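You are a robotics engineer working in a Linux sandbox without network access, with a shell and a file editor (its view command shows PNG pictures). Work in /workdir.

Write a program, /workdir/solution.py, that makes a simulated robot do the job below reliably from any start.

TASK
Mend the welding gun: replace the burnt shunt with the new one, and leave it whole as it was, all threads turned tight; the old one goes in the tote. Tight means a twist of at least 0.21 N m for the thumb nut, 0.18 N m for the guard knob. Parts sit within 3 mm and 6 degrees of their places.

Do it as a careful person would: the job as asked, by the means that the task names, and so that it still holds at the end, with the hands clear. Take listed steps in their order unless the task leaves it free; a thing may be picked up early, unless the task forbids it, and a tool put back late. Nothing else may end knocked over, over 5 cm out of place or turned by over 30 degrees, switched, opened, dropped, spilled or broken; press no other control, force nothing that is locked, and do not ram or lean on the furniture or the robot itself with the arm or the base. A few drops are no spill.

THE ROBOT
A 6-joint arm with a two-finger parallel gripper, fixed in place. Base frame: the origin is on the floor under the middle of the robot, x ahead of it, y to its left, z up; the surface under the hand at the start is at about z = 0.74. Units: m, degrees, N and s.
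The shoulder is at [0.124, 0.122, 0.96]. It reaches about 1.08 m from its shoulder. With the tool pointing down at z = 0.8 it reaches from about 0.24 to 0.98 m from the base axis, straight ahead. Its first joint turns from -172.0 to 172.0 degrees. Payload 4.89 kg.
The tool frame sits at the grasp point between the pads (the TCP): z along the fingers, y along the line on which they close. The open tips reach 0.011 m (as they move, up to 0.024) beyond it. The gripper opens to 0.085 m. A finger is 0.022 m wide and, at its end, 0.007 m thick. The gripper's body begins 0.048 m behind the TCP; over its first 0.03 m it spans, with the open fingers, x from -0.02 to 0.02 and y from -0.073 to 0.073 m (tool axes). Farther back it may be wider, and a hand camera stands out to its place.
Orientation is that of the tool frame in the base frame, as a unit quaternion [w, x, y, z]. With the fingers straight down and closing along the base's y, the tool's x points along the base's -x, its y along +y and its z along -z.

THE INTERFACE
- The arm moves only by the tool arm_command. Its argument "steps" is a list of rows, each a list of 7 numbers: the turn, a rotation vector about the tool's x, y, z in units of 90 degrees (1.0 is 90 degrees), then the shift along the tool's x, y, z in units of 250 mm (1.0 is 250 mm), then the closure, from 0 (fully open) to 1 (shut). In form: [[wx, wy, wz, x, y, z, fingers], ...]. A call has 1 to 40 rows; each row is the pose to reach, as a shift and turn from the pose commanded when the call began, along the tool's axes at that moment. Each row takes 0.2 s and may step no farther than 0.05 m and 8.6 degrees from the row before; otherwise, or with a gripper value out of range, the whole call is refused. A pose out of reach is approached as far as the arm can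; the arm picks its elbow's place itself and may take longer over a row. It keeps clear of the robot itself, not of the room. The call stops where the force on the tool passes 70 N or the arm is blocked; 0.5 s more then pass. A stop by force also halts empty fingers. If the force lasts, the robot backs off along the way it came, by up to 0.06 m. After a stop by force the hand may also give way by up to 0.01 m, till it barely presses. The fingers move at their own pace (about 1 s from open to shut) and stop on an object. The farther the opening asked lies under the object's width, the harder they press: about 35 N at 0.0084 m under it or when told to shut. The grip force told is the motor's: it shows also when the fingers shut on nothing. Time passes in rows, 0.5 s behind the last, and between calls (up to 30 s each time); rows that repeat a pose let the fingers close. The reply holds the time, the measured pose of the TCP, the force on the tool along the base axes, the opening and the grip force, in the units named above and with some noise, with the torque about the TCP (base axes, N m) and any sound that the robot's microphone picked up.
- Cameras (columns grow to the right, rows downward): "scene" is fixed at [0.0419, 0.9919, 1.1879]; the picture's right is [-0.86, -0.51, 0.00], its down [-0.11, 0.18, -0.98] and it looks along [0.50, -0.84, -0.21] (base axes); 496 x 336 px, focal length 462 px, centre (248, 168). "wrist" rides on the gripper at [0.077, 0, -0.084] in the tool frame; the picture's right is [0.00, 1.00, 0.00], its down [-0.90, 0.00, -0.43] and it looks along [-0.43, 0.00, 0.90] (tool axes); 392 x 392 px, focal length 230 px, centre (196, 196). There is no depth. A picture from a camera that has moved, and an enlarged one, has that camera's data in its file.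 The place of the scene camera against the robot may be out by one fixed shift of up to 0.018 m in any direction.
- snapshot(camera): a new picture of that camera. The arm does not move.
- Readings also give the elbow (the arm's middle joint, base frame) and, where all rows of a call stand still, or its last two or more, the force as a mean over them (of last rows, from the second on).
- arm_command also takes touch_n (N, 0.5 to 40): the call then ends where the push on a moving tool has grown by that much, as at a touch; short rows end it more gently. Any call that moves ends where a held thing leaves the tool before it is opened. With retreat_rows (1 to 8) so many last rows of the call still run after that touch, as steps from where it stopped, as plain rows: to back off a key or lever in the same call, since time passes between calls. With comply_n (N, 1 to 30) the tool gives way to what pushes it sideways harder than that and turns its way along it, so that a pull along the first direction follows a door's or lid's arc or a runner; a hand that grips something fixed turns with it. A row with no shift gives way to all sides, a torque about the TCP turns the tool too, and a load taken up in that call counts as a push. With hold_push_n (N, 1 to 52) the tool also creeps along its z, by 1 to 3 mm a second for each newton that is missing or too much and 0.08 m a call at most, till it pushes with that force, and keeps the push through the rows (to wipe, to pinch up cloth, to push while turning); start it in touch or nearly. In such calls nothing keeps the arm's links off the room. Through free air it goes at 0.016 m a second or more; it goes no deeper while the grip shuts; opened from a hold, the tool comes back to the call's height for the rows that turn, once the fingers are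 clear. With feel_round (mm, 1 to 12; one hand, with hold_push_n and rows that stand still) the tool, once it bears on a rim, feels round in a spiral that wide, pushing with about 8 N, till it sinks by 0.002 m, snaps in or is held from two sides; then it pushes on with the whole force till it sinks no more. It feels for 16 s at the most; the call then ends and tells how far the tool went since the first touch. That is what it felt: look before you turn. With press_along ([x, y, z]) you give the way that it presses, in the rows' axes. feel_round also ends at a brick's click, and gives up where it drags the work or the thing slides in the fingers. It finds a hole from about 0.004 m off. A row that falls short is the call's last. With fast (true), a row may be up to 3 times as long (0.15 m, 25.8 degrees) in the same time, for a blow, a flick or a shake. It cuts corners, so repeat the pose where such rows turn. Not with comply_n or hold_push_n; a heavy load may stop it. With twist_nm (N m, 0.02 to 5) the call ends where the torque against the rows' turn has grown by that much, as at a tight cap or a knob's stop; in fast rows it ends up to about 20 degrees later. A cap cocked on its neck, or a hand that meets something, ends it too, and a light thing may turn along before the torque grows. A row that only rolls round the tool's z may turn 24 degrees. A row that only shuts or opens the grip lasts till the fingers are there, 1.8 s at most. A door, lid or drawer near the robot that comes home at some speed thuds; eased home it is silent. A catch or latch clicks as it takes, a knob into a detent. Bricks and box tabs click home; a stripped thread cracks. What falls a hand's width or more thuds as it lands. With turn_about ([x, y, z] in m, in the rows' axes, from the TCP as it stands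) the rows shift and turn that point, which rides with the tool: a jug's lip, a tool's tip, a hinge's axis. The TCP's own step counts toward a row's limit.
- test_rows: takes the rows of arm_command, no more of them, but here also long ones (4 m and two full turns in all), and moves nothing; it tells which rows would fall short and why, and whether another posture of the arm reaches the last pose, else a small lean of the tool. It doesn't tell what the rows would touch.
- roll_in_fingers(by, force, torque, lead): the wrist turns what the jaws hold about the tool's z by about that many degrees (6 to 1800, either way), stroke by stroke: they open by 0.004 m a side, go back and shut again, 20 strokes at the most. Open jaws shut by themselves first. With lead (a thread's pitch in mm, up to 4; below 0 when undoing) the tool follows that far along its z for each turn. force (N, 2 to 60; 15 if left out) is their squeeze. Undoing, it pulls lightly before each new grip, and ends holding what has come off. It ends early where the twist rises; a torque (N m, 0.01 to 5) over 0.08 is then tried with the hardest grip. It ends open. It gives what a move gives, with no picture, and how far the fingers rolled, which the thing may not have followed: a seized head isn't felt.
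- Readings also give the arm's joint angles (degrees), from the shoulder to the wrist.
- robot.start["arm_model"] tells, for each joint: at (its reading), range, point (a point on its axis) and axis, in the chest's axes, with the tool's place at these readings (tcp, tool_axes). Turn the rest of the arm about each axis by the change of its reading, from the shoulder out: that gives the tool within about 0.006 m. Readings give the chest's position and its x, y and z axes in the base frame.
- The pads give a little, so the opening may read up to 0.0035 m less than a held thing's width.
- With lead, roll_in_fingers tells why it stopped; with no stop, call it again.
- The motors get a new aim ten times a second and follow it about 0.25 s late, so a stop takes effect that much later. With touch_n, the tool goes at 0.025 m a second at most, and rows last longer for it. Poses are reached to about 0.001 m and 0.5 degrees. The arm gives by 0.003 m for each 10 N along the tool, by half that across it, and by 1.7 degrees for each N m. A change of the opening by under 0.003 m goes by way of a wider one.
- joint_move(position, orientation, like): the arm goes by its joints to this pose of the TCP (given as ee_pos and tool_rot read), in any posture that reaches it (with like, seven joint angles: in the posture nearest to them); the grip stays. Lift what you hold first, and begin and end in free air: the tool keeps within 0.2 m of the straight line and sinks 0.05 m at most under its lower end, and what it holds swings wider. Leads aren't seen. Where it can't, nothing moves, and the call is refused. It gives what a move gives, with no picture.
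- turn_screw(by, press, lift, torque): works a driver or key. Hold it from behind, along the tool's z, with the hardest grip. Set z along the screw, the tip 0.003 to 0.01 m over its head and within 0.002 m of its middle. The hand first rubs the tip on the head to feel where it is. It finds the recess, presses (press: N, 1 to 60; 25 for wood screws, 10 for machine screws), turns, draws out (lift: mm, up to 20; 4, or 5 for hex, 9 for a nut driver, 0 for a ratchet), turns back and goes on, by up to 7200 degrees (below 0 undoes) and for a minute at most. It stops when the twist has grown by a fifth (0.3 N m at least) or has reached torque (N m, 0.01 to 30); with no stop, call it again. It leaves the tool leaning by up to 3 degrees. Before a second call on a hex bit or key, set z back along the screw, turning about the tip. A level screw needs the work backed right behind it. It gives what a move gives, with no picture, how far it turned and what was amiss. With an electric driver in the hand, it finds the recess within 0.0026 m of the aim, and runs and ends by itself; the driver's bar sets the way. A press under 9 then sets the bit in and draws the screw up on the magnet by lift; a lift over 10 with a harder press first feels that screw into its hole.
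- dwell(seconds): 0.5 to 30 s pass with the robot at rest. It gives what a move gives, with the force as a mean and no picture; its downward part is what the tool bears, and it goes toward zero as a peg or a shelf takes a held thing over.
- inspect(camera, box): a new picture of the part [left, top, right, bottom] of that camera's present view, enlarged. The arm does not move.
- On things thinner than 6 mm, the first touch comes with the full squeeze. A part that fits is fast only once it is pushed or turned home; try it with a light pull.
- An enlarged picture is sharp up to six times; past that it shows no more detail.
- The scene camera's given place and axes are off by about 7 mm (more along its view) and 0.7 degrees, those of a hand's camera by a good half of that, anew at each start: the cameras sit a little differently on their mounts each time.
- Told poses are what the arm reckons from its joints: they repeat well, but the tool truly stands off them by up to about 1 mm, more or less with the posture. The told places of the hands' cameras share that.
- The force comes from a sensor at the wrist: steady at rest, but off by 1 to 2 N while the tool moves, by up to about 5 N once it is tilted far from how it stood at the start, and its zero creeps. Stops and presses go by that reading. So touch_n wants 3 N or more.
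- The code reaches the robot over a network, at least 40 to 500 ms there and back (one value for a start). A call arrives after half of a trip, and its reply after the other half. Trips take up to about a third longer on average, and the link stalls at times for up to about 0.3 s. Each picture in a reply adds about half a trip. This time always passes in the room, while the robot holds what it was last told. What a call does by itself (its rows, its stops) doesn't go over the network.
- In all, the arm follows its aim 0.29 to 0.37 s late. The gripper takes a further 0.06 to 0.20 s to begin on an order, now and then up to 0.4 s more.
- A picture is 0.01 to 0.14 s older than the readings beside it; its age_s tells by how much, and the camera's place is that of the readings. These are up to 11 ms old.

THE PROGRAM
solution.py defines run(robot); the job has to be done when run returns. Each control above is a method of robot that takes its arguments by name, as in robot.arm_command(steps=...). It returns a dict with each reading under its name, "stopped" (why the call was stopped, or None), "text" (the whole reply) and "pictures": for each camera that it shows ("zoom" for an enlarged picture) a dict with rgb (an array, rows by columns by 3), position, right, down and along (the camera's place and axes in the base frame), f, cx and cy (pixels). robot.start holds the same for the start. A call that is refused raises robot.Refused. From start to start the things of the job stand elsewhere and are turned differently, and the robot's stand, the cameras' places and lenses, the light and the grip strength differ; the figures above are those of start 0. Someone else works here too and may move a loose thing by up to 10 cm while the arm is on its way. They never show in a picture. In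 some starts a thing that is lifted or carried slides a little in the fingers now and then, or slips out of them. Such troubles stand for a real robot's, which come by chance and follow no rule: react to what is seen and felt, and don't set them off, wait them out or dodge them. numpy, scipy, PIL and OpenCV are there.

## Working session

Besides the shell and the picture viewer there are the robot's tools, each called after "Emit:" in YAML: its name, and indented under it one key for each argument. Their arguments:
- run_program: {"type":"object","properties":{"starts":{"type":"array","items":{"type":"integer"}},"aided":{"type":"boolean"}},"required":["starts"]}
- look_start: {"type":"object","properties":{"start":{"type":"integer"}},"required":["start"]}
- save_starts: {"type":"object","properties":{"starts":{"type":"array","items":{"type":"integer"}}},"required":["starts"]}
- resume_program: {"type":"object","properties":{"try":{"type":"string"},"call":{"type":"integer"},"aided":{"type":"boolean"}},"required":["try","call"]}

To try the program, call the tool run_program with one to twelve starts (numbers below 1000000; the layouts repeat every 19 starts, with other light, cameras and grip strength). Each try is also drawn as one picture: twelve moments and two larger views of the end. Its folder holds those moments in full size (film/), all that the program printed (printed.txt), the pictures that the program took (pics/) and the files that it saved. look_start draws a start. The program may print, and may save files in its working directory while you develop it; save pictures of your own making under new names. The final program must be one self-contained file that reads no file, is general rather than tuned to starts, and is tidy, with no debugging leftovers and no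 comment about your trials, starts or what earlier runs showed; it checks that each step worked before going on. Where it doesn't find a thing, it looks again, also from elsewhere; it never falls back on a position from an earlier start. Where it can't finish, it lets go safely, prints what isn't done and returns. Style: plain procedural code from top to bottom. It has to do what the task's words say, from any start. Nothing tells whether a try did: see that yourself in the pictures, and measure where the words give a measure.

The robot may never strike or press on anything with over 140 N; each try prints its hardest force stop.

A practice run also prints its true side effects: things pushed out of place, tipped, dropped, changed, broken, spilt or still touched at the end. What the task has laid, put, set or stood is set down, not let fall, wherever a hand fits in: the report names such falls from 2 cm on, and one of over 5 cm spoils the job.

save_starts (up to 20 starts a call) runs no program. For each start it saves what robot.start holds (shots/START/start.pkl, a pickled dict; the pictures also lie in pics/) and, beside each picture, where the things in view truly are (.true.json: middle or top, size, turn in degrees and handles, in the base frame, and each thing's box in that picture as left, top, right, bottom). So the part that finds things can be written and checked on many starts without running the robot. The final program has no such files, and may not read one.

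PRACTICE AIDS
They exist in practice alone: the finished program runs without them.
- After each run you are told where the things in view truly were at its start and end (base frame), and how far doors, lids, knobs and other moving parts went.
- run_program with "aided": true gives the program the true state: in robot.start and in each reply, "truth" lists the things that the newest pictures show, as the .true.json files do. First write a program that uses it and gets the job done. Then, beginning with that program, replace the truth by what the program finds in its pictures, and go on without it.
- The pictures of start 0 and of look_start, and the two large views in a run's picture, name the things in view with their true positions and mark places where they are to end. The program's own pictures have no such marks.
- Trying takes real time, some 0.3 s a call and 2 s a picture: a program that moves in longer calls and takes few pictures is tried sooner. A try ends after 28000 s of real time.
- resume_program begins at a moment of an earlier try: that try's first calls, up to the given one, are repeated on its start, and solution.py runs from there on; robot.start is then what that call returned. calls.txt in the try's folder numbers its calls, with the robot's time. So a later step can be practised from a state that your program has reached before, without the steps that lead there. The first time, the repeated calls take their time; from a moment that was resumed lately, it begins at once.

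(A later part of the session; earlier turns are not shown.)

View /tmp/m.png

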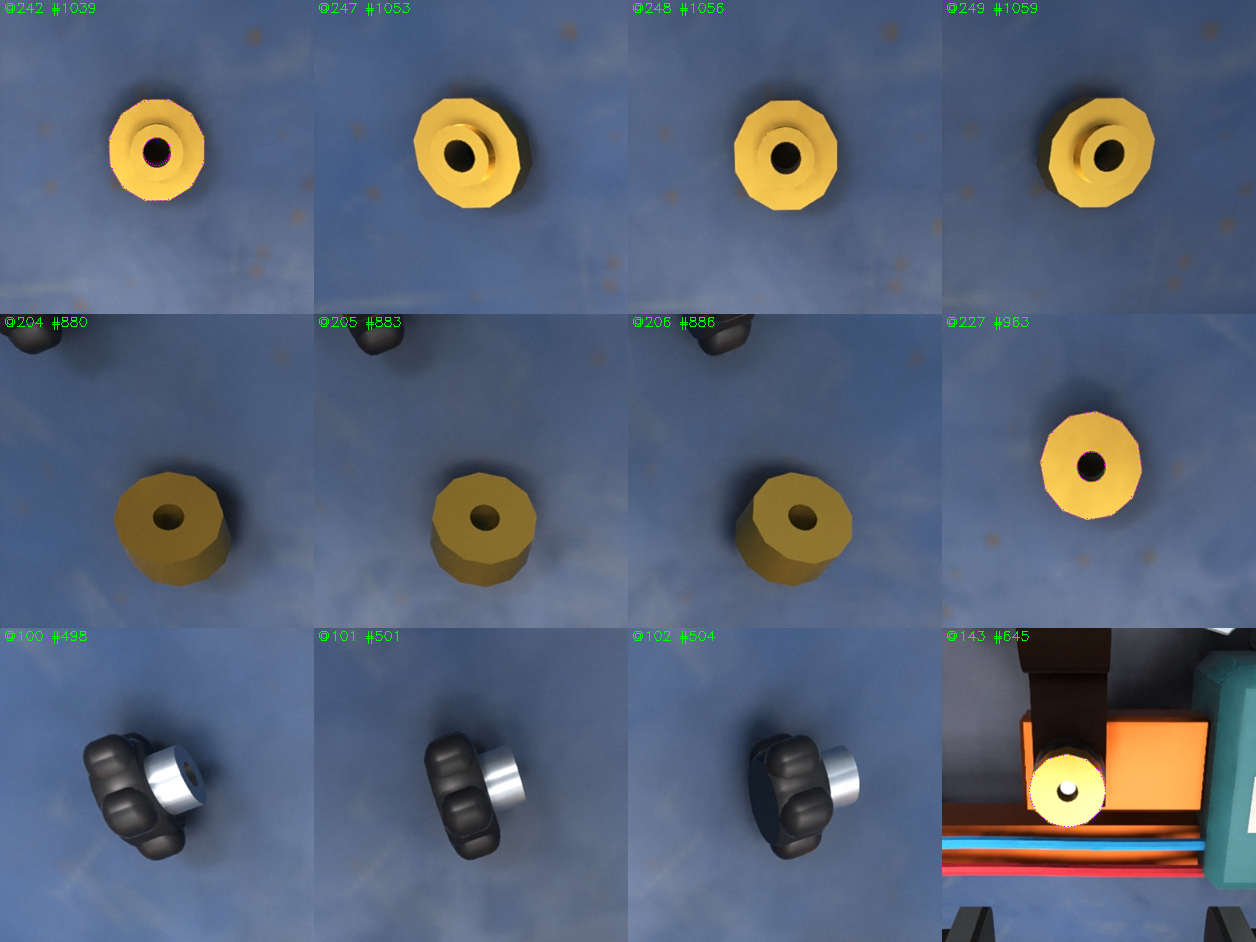

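```bash
cd /workdir/runs; f(){ grep -v "^   #" 036_start$1/log.txt | grep -v "^   @\|STATE\|CAL\|^Done\|EXAM" | awk '!s[substr($0,1,60)]++ || /RESULT|DROP|FETCH/' | cut -c1-215; }; for s in 20 21 23 24; do echo "== $s"; f $s; done
```

```text
== 20
DROP new shunt at [ 0.002 -0.006  0.151] tilt 0
   POINTS new shunt [[-0.047, 0.036, 0.075], [-0.017, 0.032, 0.06], [0.031, 0.034, 0.08]] TRUE [([0.002, 0.031, 0.057], 178, 170)]
   SILH ([-0.007, 0.029, 0.06], [169.0, -0.0, -1.0])
   LOCATE new shunt ([-0.001, 0.037, 0.091], [7.0, 4.0, 178.0]) TRUE [([0.002, 0.031, 0.057], 178, 170)] t 578.3
   FETCH new shunt merit 0.0016 ease 0.0042 tcp [-0.002, 0.031, 0.104] h 90 up [0.5, 0.06, -0.86] w 0.062 awk 17 stance up [0.47, 0.0, -0.88]
Trying again: the new shunt is not found standing level.
   SILH ([-0.008, 0.028, 0.059], [166.0, 2.0, -1.0])
   LOCATE new shunt ([-0.001, 0.037, 0.091], [7.0, 3.0, 178.0]) TRUE [([0.002, 0.031, 0.057], 178, 170)] t 710.9
   FETCH new shunt merit -0.0004 ease 0.0034 tcp [-0.002, 0.027, 0.103] h -91 up [-0.24, -0.06, -0.97] w 0.062 awk 13 stance up [-0.21, 0.0, -0.98]
   SILH ([-0.002, 0.029, 0.057], [167.0, 0.0, 1.0])
   LOCATE new shunt ([-0.002, 0.029, 0.057], [167.0, 0.0, 1.0]) TRUE [([0.002, 0.031, 0.057], 178, 170)] t 836.1
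   FETCH new shunt merit -0.0331 ease -0.0076 tcp [-0.025, 0.035, 0.087] h -176 up [-0.24, -0.22, -0.95] w 0.05 awk 180 stance up [0.0, 0.0, -1.0]
   SILH ([-0.009, 0.03, 0.057], [169.0, 3.0, -2.0])
   LOCATE new shunt ([-0.009, 0.03, 0.057], [169.0, 3.0, -2.0]) TRUE [([0.002, 0.031, 0.057], 178, 170)] t 956.1
   FETCH new shunt merit -0.0417 ease -0.0143 tcp [0.032, 0.034, 0.085] h 179 up [0.0, -0.18, -0.98] w 0.05 awk 180 stance up [0.0, 0.0, -1.0]
RESULT FAIL new shunt the new shunt is not found standing level
DROP knob at [-0.012 -0.056  0.151] tilt 0
   POINTS knob [[-0.054, -0.099, 0.025], [-0.029, -0.082, 0.005], [0.096, -0.041, 0.075]] TRUE [([-0.044, -0.088, 0.022], -94, 0)]
   LOCATE knob ([-0.045, -0.088, 0.022], [0.0, 0.0, -180.0]) TRUE [([-0.044, -0.088, 0.022], -94, 0)] t 1122.1
   FETCH knob merit -0.0107 ease -0.0094 tcp [-0.045, -0.088, 0.038] h -180 up [0.0, 0.0, -1.0] w 0.048 awk 10 stance up [0.0, 0.0, -1.0]
Trying again: the hand met something on its way.
RESULT FAIL knob the hand met something on its way
DROP guard at [-0.047  0.025  0.15 ] tilt 0
   POINTS guard [[-0.089, 0.036, 0.095], [-0.119, 0.032, 0.08], [-0.06, 0.032, 0.09]] TRUE [([-0.072, 0.035, 0.092], -3, 30)]
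   SILH ([-0.077, 0.033, 0.09], [-22.0, -25.0, 5.0])
   LOCATE guard ([-0.077, 0.033, 0.09], [-22.0, -25.0, 5.0]) TRUE [([-0.072, 0.035, 0.092], -3, 30)] t 1414.0
   FETCH guard merit 0.0074 ease 0.0099 tcp [-0.134, 0.033, 0.076] h 180 up [-0.23, -0.34, -0.91] w 0.074 awk 11 stance up [0.07, 0.0, -1.0]
   POINTS guard [[-0.269, 0.143, 0.025], [-0.286, 0.117, 0.025], [-0.252, 0.168, 0.015]] TRUE [([-0.265, 0.146, 0.017], 59, 0)]
   SILH ([-0.266, 0.144, 0.021], [-13.0, -0.0, 60.0])
   LOCATE guard ([-0.266, 0.145, 0.016], [0.0, 0.0, -121.0]) TRUE [([-0.265, 0.146, 0.017], 59, 0)] t 1527.3
RESULT ok guard dt 182 true tilt 0
natural the front nut slipped out of the fingers
   POINTS front nut [[0.112, 0.016, 0.045], [0.079, -0.413, 0.005], [0.06, -0.385, 0.005]] TRUE [([-0.189, -0.251, 0.015], -92, 90), ([0.065, 0.0, 0.096], 0, 0)]
   LOCATE front nut ([-0.19, -0.252, 0.014], [86.0, 0.0, -3.0]) TRUE [([-0.189, -0.251, 0.015], -92, 90), ([0.065, 0.0, 0.096], 0, 0)] t 1746.0
   FETCH front nut merit 0.0059 ease 0.0098 tcp [-0.19, -0.262, 0.022] h 87 up [0.87, -0.0, -0.5] w 0.0474 awk 15 stance up [-0.28, 0.0, -0.96]
   POINTS front nut [[-0.196, -0.118, 0.015], [-0.212, -0.249, 0.005], [-0.21, -0.145, 0.08]] TRUE [([-0.192, -0.116, 0.01], 12, 0), ([0.065, 0.0, 0.096], 0, 0)]
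   LOCATE front nut ([-0.192, -0.116, 0.009], [0.0, 0.0, 180.0]) TRUE [([-0.192, -0.116, 0.01], 12, 0), ([0.065, 0.0, 0.096], 0, 0)] t 1854.0
RESULT ok front nut dt 250 true tilt 0
DROP front washer at [-0.288 -0.238  0.07 ] tilt 71
   POINTS front washer [[-0.282, -0.206, 0.01], [0.076, -0.034, 0.105], [0.104, -0.048, 0.07]] TRUE [([-0.277, -0.213, 0.016], 173, 90)]
   LOCATE front washer ([0.103, -0.037, 0.111], [62.0, 0.0, 90.0]) TRUE [([-0.277, -0.213, 0.016], 173, 90)] t 2099.0
   FETCH front washer merit 0.0053 ease 0.0099 tcp [0.103, -0.034, 0.125] h 173 up [0.0, -0.23, -0.97] w 0.049 awk 36 stance up [-0.59, 0.0, -0.81]
Trying again: the front washer is not found standing level.
   POINTS front washer [[-0.282, -0.206, 0.01], [0.082, -0.04, 0.095], [0.112, -0.048, 0.06]] TRUE [([-0.277, -0.213, 0.016], 173, 90)]
   LOCATE front washer ([0.108, -0.035, 0.101], [62.0, 0.0, 90.0]) TRUE [([-0.277, -0.213, 0.016], 173, 90)] t 2384.1
   FETCH front washer merit -0.0029 ease 0.0082 tcp [0.103, -0.038, 0.116] h 97 up [0.23, 0.48, -0.85] w 0.027999999999999997 awk 72 stance up [0.0, -0.41, -0.91]
   POINTS front washer [[-0.282, -0.206, 0.01], [0.093, -0.046, 0.08], [-0.17, 0.021, 0.005]] TRUE [([-0.277, -0.213, 0.016], 173, 90)]
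   LOCATE front washer ([0.115, -0.053, 0.089], [62.0, 0.0, 91.0]) TRUE [([-0.277, -0.213, 0.016], 173, 90)] t 2687.2
   FETCH front washer merit -0.0044 ease 0.0005 tcp [0.115, -0.053, 0.101] h -179 up [0.0, -0.0, -1.0] w 0.049 awk 38 stance up [-0.59, 0.0, -0.81]
   POINTS front washer [[-0.282, -0.206, 0.01], [0.07, -0.036, 0.11], [0.099, -0.044, 0.075]] TRUE [([-0.277, -0.213, 0.016], 173, 90)]
   LOCATE front washer ([0.118, -0.045, 0.082], [61.0, 0.0, 90.0]) TRUE [([-0.277, -0.213, 0.016], 173, 90)] t 2984.4
   FETCH front washer merit -0.0198 ease -0.0069 tcp [0.114, -0.051, 0.103] h 2 up [0.45, -0.44, -0.78] w 0.049 awk 43 stance up [0.87, 0.0, -0.5]
RESULT FAIL front washer the front washer is not found standing level
== 21
DROP guard at [-0.114  0.073  0.152] tilt 0
   POINTS guard [[-0.101, 0.262, 0.005], [-0.08, 0.241, 0.02], [-0.124, 0.243, 0.02]] TRUE [([-0.107, 0.273, 0.016], 140, 180)]
   SILH ([-0.107, 0.269, 0.024], [-178.0, 5.0, -37.0])
   LOCATE guard ([-0.107, 0.269, 0.024], [-178.0, 5.0, -37.0]) TRUE [([-0.107, 0.273, 0.016], 140, 180)] t 542.4
   FETCH guard merit -0.0026 ease 0.009 tcp [-0.163, 0.311, 0.035] h -41 up [0.87, -0.03, -0.5] w 0.074 awk 70 stance up [-0.87, 0.0, -0.5]
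Trying again: the guard is not found standing level.
   SILH ([-0.106, 0.268, 0.024], [-178.0, 5.0, -37.0])
   LOCATE guard ([-0.106, 0.268, 0.024], [-178.0, 5.0, -37.0]) TRUE [([-0.107, 0.273, 0.016], 140, 180)] t 655.9
   FETCH guard merit -0.0145 ease 0.0094 tcp [-0.13, 0.286, 0.039] h 143 up [0.0, 0.03, -1.0] w 0.074 awk 180 stance up [0.0, 0.0, -1.0]
   POINTS guard [[-0.262, 0.156, 0.005], [-0.243, 0.18, 0.01], [-0.277, 0.129, 0.005]] TRUE [([-0.252, 0.157, 0.019], -120, 178)]
   SILH ([-0.254, 0.155, 0.024], [28.0, -0.0, 60.0])
   LOCATE guard ([-0.254, 0.155, 0.024], [28.0, -0.0, 60.0]) TRUE [([-0.252, 0.157, 0.019], -120, 178)] t 765.0
   FETCH guard merit 0.0056 ease 0.0094 tcp [-0.234, 0.179, 0.04] h -120 up [0.0, 0.47, -0.88] w 0.074 awk 10 stance up [0.0, 0.0, -1.0]
Trying again: the guard slipped out of the fingers.
   POINTS guard [[-0.289, 0.184, 0.005], [-0.272, 0.209, 0.005], [-0.306, 0.158, 0.005]] TRUE [([-0.283, 0.181, 0.016], -118, 180)]
   SILH ([-0.279, 0.178, 0.022], [175.0, 0.0, 62.0])
   LOCATE guard ([-0.279, 0.178, 0.022], [175.0, 0.0, 62.0]) TRUE [([-0.283, 0.181, 0.016], -118, 180)] t 848.3
   FETCH guard merit -0.0023 ease 0.0099 tcp [-0.246, 0.241, 0.028] h -127 up [0.86, -0.09, -0.5] w 0.074 awk 75 stance up [-0.87, 0.0, -0.5]
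   POINTS guard [[-0.298, 0.282, 0.03], [-0.312, 0.309, 0.01], [-0.278, 0.258, 0.02]] TRUE [([-0.294, 0.281, 0.016], 121, 0)]
   SILH ([-0.296, 0.28, 0.024], [17.0, -2.0, 121.0])
   LOCATE guard ([-0.294, 0.282, 0.016], [0.0, 0.0, 121.0]) TRUE [([-0.294, 0.281, 0.016], 121, 0)] t 969.3
RESULT ok guard dt 497 true tilt 0
DROP knob at [-0.202 -0.097  0.093] tilt 83
   POINTS knob [[-0.19, -0.094, 0.005], [0.082, -0.031, 0.095], [0.097, 0.048, 0.07]] TRUE [([-0.339, -0.045, 0.016], -137, 90)]
   LOCATE knob ([0.073, -0.054, 0.084], [111.0, 0.0, -90.0]) TRUE [([-0.339, -0.045, 0.016], -137, 90)] t 1181.0
   FETCH knob merit -0.0017 ease 0.0068 tcp [0.067, -0.057, 0.098] h -178 up [-0.23, 0.24, -0.94] w 0.048 awk 52 stance up [0.87, 0.0, -0.5]
Trying again: the knob is not found standing level.
   POINTS knob [[-0.19, -0.094, 0.005], [0.071, -0.029, 0.11], [0.107, -0.01, 0.065]] TRUE [([-0.339, -0.045, 0.016], -137, 90)]
   LOCATE knob ([0.052, -0.005, 0.124], [0.0, 0.0, 180.0]) TRUE [([-0.339, -0.045, 0.016], -137, 90)] t 1377.8
Trying again: the fingers shut to 0 mm, which is not the knob.
   POINTS knob [[0.08, -0.029, 0.13], [0.095, 0.05, 0.075], [0.12, 0.02, 0.045]] TRUE [([-0.339, -0.045, 0.016], -137, 90)]
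   LOCATE knob ([0.053, -0.001, 0.124], [0.0, 0.0, 180.0]) TRUE [([-0.339, -0.045, 0.016], -137, 90)] t 1444.5
   POINTS knob [[0.095, -0.046, 0.085], [0.125, -0.131, 0.005], [0.065, 0.026, 0.135]] TRUE [([-0.339, -0.045, 0.016], -137, 90)]
   LOCATE knob ([0.051, 0.005, 0.124], [0.0, 0.0, 180.0]) TRUE [([-0.339, -0.045, 0.016], -137, 90)] t 1506.2
RESULT FAIL knob the fingers shut to 0 mm, which is not the knob
DROP front washer at [-0.276 -0.108  0.104] tilt 77
   POINTS front washer [[-0.248, -0.133, 0.005], [0.074, -0.04, 0.1], [-0.233, -0.106, 0.06]] TRUE [([-0.248, -0.135, 0.005], -18, 180)]
   LOCATE front washer ([-0.248, -0.134, 0.005], [0.0, 0.0, 180.0]) TRUE [([-0.248, -0.135, 0.005], -18, 180)] t 1626.8
RESULT ok front washer dt 57 true tilt 180
DROP front nut at [-0.246  0.04   0.067] tilt 72
   POINTS front nut [[-0.212, 0.005, 0.005], [-0.188, -0.218, 0.005], [-0.21, -0.239, 0.005]] TRUE [([-0.213, 0.005, 0.009], -26, 180), ([0.065, -0.0, 0.095], 0, 0)]
   LOCATE front nut ([-0.213, 0.005, 0.007], [5.0, 0.0, -15.0]) TRUE [([0.065, -0.0, 0.095], 0, 0)] t 1845.8
   FETCH front nut merit 0.0068 ease 0.0098 tcp [-0.213, 0.004, 0.024] h -180 up [0.0, 0.08, -1.0] w 0.0474 awk 10 stance up [0.0, 0.0, -1.0]
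== 23
DROP guard at [-0.223 -0.197  0.15 ] tilt 58
   POINTS guard [[-0.15, -0.206, 0.005], [-0.18, -0.194, 0.005], [-0.147, -0.176, 0.025]] TRUE [([-0.157, -0.21, 0.016], -24, 0)]
   SILH ([-0.158, -0.209, 0.021], [7.0, -1.0, 156.0])
   LOCATE guard ([-0.158, -0.21, 0.016], [0.0, 0.0, 156.0]) TRUE [([-0.157, -0.21, 0.016], -24, 0)] t 556.7
   FETCH guard merit 0.0081 ease 0.0099 tcp [-0.186, -0.198, 0.028] h 156 up [0.0, 0.0, -1.0] w 0.074 awk 10 stance up [0.0, 0.0, -1.0]
   POINTS guard [[-0.133, -0.32, 0.03], [-0.115, -0.344, 0.005], [-0.148, -0.293, 0.035]] TRUE [([-0.13, -0.321, 0.016], -60, 0)]
   SILH ([-0.133, -0.319, 0.025], [17.0, 2.0, 120.0])
   LOCATE guard ([-0.13, -0.321, 0.016], [0.0, 0.0, 120.0]) TRUE [([-0.13, -0.321, 0.016], -60, 0)] t 662.8
RESULT ok guard dt 171 true tilt 0
DROP knob at [-0.253 -0.1    0.086] tilt 85
   POINTS knob [[-0.165, -0.045, 0.01], [-0.186, -0.096, 0.005], [-0.162, -0.075, 0.09]] TRUE [([-0.165, -0.045, 0.016], -50, 90)]
   LOCATE knob None TRUE [([-0.165, -0.045, 0.016], -50, 90)] t 885.1
Trying again: the knob is not found standing level.
Trying again: the fingers shut to 0 mm, which is not the knob.
   POINTS knob [[0.114, 0.044, 0.04], [0.084, 0.041, 0.09], [0.144, 0.05, 0.005]] TRUE [([-0.165, -0.045, 0.016], -50, 90)]
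   LOCATE knob ([-0.178, -0.0, 0.065], [0.0, 0.0, 180.0]) TRUE [([-0.165, -0.045, 0.016], -50, 90)] t 1263.9
   POINTS knob [[0.123, 0.045, 0.03], [0.096, 0.03, 0.075], [-0.072, -0.183, 0.07]] TRUE [([-0.165, -0.045, 0.016], -50, 90)]
   LOCATE knob ([-0.178, 0.0, 0.065], [0.0, 0.0, 180.0]) TRUE [([-0.165, -0.045, 0.016], -50, 90)] t 1333.7
RESULT FAIL knob the fingers shut to 0 mm, which is not the knob
DROP guard at [-0.069 -0.168  0.15 ] tilt 0
   POINTS guard [[-0.138, -0.383, 0.035], [-0.108, -0.38, 0.01], [-0.078, -0.377, 0.005]] TRUE [([-0.103, -0.385, 0.016], -167, 180)]
   SILH ([-0.099, -0.388, 0.017], [-180.0, 0.0, -168.0])
   LOCATE guard ([-0.099, -0.388, 0.017], [-180.0, 0.0, -168.0]) TRUE [([-0.103, -0.385, 0.016], -167, 180)] t 1450.2
   FETCH guard merit -0.0031 ease 0.0092 tcp [-0.167, -0.404, 0.024] h 13 up [0.87, 0.0, -0.5] w 0.074 awk 75 stance up [-0.87, 0.0, -0.5]
   POINTS guard [[-0.145, -0.271, 0.03], [-0.148, -0.241, 0.005], [-0.139, -0.301, 0.05]] TRUE [([-0.143, -0.272, 0.016], -76, 0)]
   SILH ([-0.145, -0.275, 0.022], [15.0, -1.0, 104.0])
   LOCATE guard ([-0.143, -0.272, 0.016], [0.0, 0.0, 104.0]) TRUE [([-0.143, -0.272, 0.016], -76, 0)] t 1574.0
RESULT ok guard dt 191 true tilt 0
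DROP front nut at [-0.042 -0.015  0.106] tilt 0
   POINTS front nut [[-0.097, 0.01, 0.015], [-0.073, -0.008, 0.005], [-0.226, 0.124, 0.005]] TRUE [([-0.099, 0.01, 0.019], 22, 180)]
   LOCATE front nut ([-0.102, 0.01, 0.009], [0.0, 0.0, -180.0]) TRUE [([-0.099, 0.01, 0.019], 22, 180)] t 1712.9
   FETCH front nut merit -0.0228 ease -0.0176 tcp [-0.104, 0.01, 0.027] h -180 up [-0.24, 0.0, -0.97] w 0.0474 awk 11 stance up [-0.07, 0.0, -1.0]
Trying again: the hand met something on its way.
RESULT FAIL front nut the hand met something on its way
Trying again: the fingers met something beside the front washer.
   POINTS front washer [[-0.077, -0.175, 0.08], [-0.143, -0.247, 0.085], [0.271, 0.005, 0.005]] TRUE [([-0.169, 0.0, 0.005], -30, 0)]
   LOCATE front washer ([-0.17, -0.0, 0.005], [0.0, 0.0, 180.0]) TRUE [([-0.169, 0.0, 0.005], -30, 0)] t 1987.6
   FETCH front washer merit -0.0185 ease -0.005 tcp [-0.167, -0.013, 0.024] h 105 up [0.87, 0.0, -0.5] w 0.049 awk 23 stance up [0.79, 0.0, -0.62]
   POINTS front washer [[-0.253, -0.001, 0.005], [-0.163, -0.04, 0.02], [-0.169, 0.023, 0.005]] TRUE [([-0.25, -0.001, 0.005], 157, 0), ([0.066, 0.0, 0.081], 0, 0)]
   LOCATE front washer ([-0.251, -0.001, 0.005], [0.0, 0.0, 180.0]) TRUE [([-0.25, -0.001, 0.005], 157, 0), ([0.066, 0.0, 0.081], 0, 0)] t 2093.5
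DROP front washer at [-0.102 -0.001  0.105] tilt 0
   POINTS front washer [[-0.162, 0.008, 0.005], [-0.249, 0.02, 0.005], [0.102, -0.046, 0.065]] TRUE [([-0.162, 0.007, 0.005], 112, 0)]
   LOCATE front washer ([-0.163, 0.007, 0.005], [0.0, 0.0, 180.0]) TRUE [([-0.162, 0.007, 0.005], 112, 0)] t 2170.8
   FETCH front washer merit -0.032 ease -0.0236 tcp [-0.163, 0.014, 0.024] h -90 up [0.87, 0.0, -0.5] w 0.049 awk 23 stance up [0.79, 0.0, -0.62]
RESULT ok front washer dt 125 true tilt 0
DROP front washer at [-0.296  0.182  0.072] tilt 74
   POINTS front washer [[-0.269, 0.209, 0.005], [-0.263, 0.179, 0.05], [-0.249, 0.02, 0.005]] TRUE [([-0.267, 0.207, 0.005], -46, 180)]
   LOCATE front washer ([-0.267, 0.208, 0.005], [0.0, 0.0, 180.0]) TRUE [([-0.267, 0.207, 0.005], -46, 180)] t 2377.0
RESULT ok front washer dt 72 true tilt 180
== 24
DROP knob at [-0.065 -0.102  0.151] tilt 0
   POINTS knob [[-0.185, -0.173, 0.005], [0.11, 0.012, 0.055], [-0.164, -0.194, 0.005]] TRUE [([-0.912, 1.599, -0.725], 83, 90)]
   LOCATE knob None TRUE [([-0.912, 1.599, -0.725], 83, 90)] t 597.2
Trying again: the knob is not found standing level.
   POINTS knob [[-0.185, -0.173, 0.005], [-0.166, -0.196, 0.005], [0.091, -0.003, 0.08]] TRUE [([-0.912, 1.599, -0.725], 83, 90)]
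   POINTS knob [[-0.185, -0.173, 0.005], [0.091, -0.003, 0.085], [0.118, 0.016, 0.05]] TRUE [([-0.912, 1.599, -0.725], 83, 90)]
   POINTS knob [[-0.185, -0.173, 0.005], [-0.164, -0.194, 0.005], [0.103, 0.01, 0.065]] TRUE [([-0.912, 1.599, -0.725], 83, 90)]
RESULT FAIL knob the knob is not found standing level
DROP new shunt at [-0.08   0.047  0.151] tilt 0
   POINTS new shunt [[-0.175, 0.055, 0.015], [-0.18, 0.084, 0.025], [-0.197, 0.033, 0.03]] TRUE [([-0.181, 0.05, 0.015], -59, 90)]
   SILH ([-0.184, 0.049, 0.022], [110.0, 9.0, 65.0])
   LOCATE new shunt ([-0.184, 0.049, 0.022], [110.0, 9.0, 65.0]) TRUE [([-0.181, 0.05, 0.015], -59, 90)] t 1456.2
   FETCH new shunt merit -0.0023 ease 0.0096 tcp [-0.175, 0.047, 0.033] h 155 up [0.0, -0.15, -0.99] w 0.062 awk 75 stance up [-0.72, 0.41, -0.56]
   POINTS new shunt [[-0.282, 0.116, 0.03], [-0.324, 0.099, 0.01], [-0.252, 0.128, 0.005]] TRUE [([-0.287, 0.113, 0.02], -158, 0)]
   SILH ([-0.282, 0.113, 0.025], [1.0, 3.0, 20.0])
   LOCATE new shunt ([-0.287, 0.113, 0.022], [0.0, 0.0, -158.0]) TRUE [([-0.287, 0.113, 0.02], -158, 0)] t 1557.1
RESULT ok new shunt dt 162 true tilt 0
Trying again: the new shunt slipped out of the fingers.
   POINTS new shunt [[0.006, 0.326, 0.005], [-0.013, 0.303, 0.025], [0.035, 0.334, 0.005]] TRUE [([-0.252, -0.281, 0.015], 177, 90)]
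   SILH ([-0.034, 0.302, 0.058], [29.0, -23.0, -10.0])
   LOCATE new shunt ([-0.034, 0.302, 0.058], [29.0, -23.0, -10.0]) TRUE [([-0.252, -0.281, 0.015], 177, 90)] t 1636.3
   FETCH new shunt merit 0.0079 ease 0.0098 tcp [-0.039, 0.292, 0.079] h -178 up [0.0, 0.44, -0.9] w 0.05 awk 14 stance up [0.28, 0.0, -0.96]
Trying again: the new shunt is not found standing level.
   POINTS new shunt [[0.014, 0.322, 0.005], [-0.005, 0.298, 0.025], [-0.022, 0.273, 0.05]] TRUE [([-0.252, -0.281, 0.015], 177, 90)]
   SILH ([-0.056, 0.345, 0.105], [96.0, -19.0, 41.0])
   LOCATE new shunt ([-0.056, 0.345, 0.105], [96.0, -19.0, 41.0]) TRUE [([-0.252, -0.281, 0.015], 177, 90)] t 1745.0
   FETCH new shunt merit 0.0059 ease 0.0096 tcp [-0.048, 0.334, 0.111] h 160 up [0.82, 0.32, -0.47] w 0.062 awk 17 stance up [-0.47, 0.0, -0.88]
   POINTS new shunt [[0.014, 0.322, 0.005], [-0.003, 0.296, 0.03], [-0.022, 0.273, 0.05]] TRUE [([-0.252, -0.281, 0.015], 177, 90)]
   SILH ([-0.005, 0.289, 0.026], [145.0, 20.0, 81.0])
   LOCATE new shunt ([-0.005, 0.289, 0.026], [145.0, 20.0, 81.0]) TRUE [([-0.252, -0.281, 0.015], 177, 90)] t 1870.4
   FETCH new shunt merit -0.0155 ease 0.0088 tcp [-0.031, 0.238, 0.073] h 88 up [-0.21, 0.5, -0.84] w 0.05 awk 136 stance up [-0.59, 0.41, -0.7]
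RESULT FAIL new shunt the new shunt is not found standing level
Trying again: the guard is not where it was.
   POINTS guard [[-0.097, 0.285, 0.06], [-0.074, 0.313, 0.035], [-0.116, 0.262, 0.08]] TRUE [([-0.01, 0.32, 0.015], 0, 0)]
   SILH ([-0.032, 0.311, 0.018], [2.0, -0.0, -1.0])
   LOCATE guard ([-0.032, 0.311, 0.018], [2.0, -0.0, -1.0]) TRUE [([-0.01, 0.32, 0.015], 0, 0)] t 2074.3
   FETCH guard merit 0.0079 ease 0.0097 tcp [-0.002, 0.31, 0.029] h 179 up [0.0, 0.04, -1.0] w 0.074 awk 10 stance up [0.0, 0.0, -1.0]
Trying again: the guard is not found standing level.
   POINTS guard [[-0.097, 0.285, 0.06], [-0.116, 0.262, 0.08], [-0.074, 0.313, 0.035]] TRUE [([-0.01, 0.32, 0.015], 0, 0)]
   SILH ([-0.032, 0.312, 0.017], [2.0, -0.0, -1.0])
   LOCATE guard ([-0.032, 0.312, 0.017], [2.0, -0.0, -1.0]) TRUE [([-0.01, 0.32, 0.015], 0, 0)] t 2190.9
   FETCH guard merit 0.0079 ease 0.0097 tcp [-0.062, 0.312, 0.029] h 179 up [0.0, 0.03, -1.0] w 0.074 awk 10 stance up [0.0, 0.0, -1.0]
   SILH ([-0.075, 0.324, 0.02], [7.0, -1.0, -17.0])
   LOCATE guard ([-0.075, 0.324, 0.02], [7.0, -1.0, -17.0]) TRUE [([-0.01, 0.32, 0.015], 0, 0)] t 2303.4
   FETCH guard merit 0.0074 ease 0.0095 tcp [-0.107, 0.332, 0.032] h 161 up [-0.24, 0.13, -0.96] w 0.074 awk 11 stance up [-0.07, 0.0, -1.0]
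RESULT FAIL guard the guard is not found standing level
```

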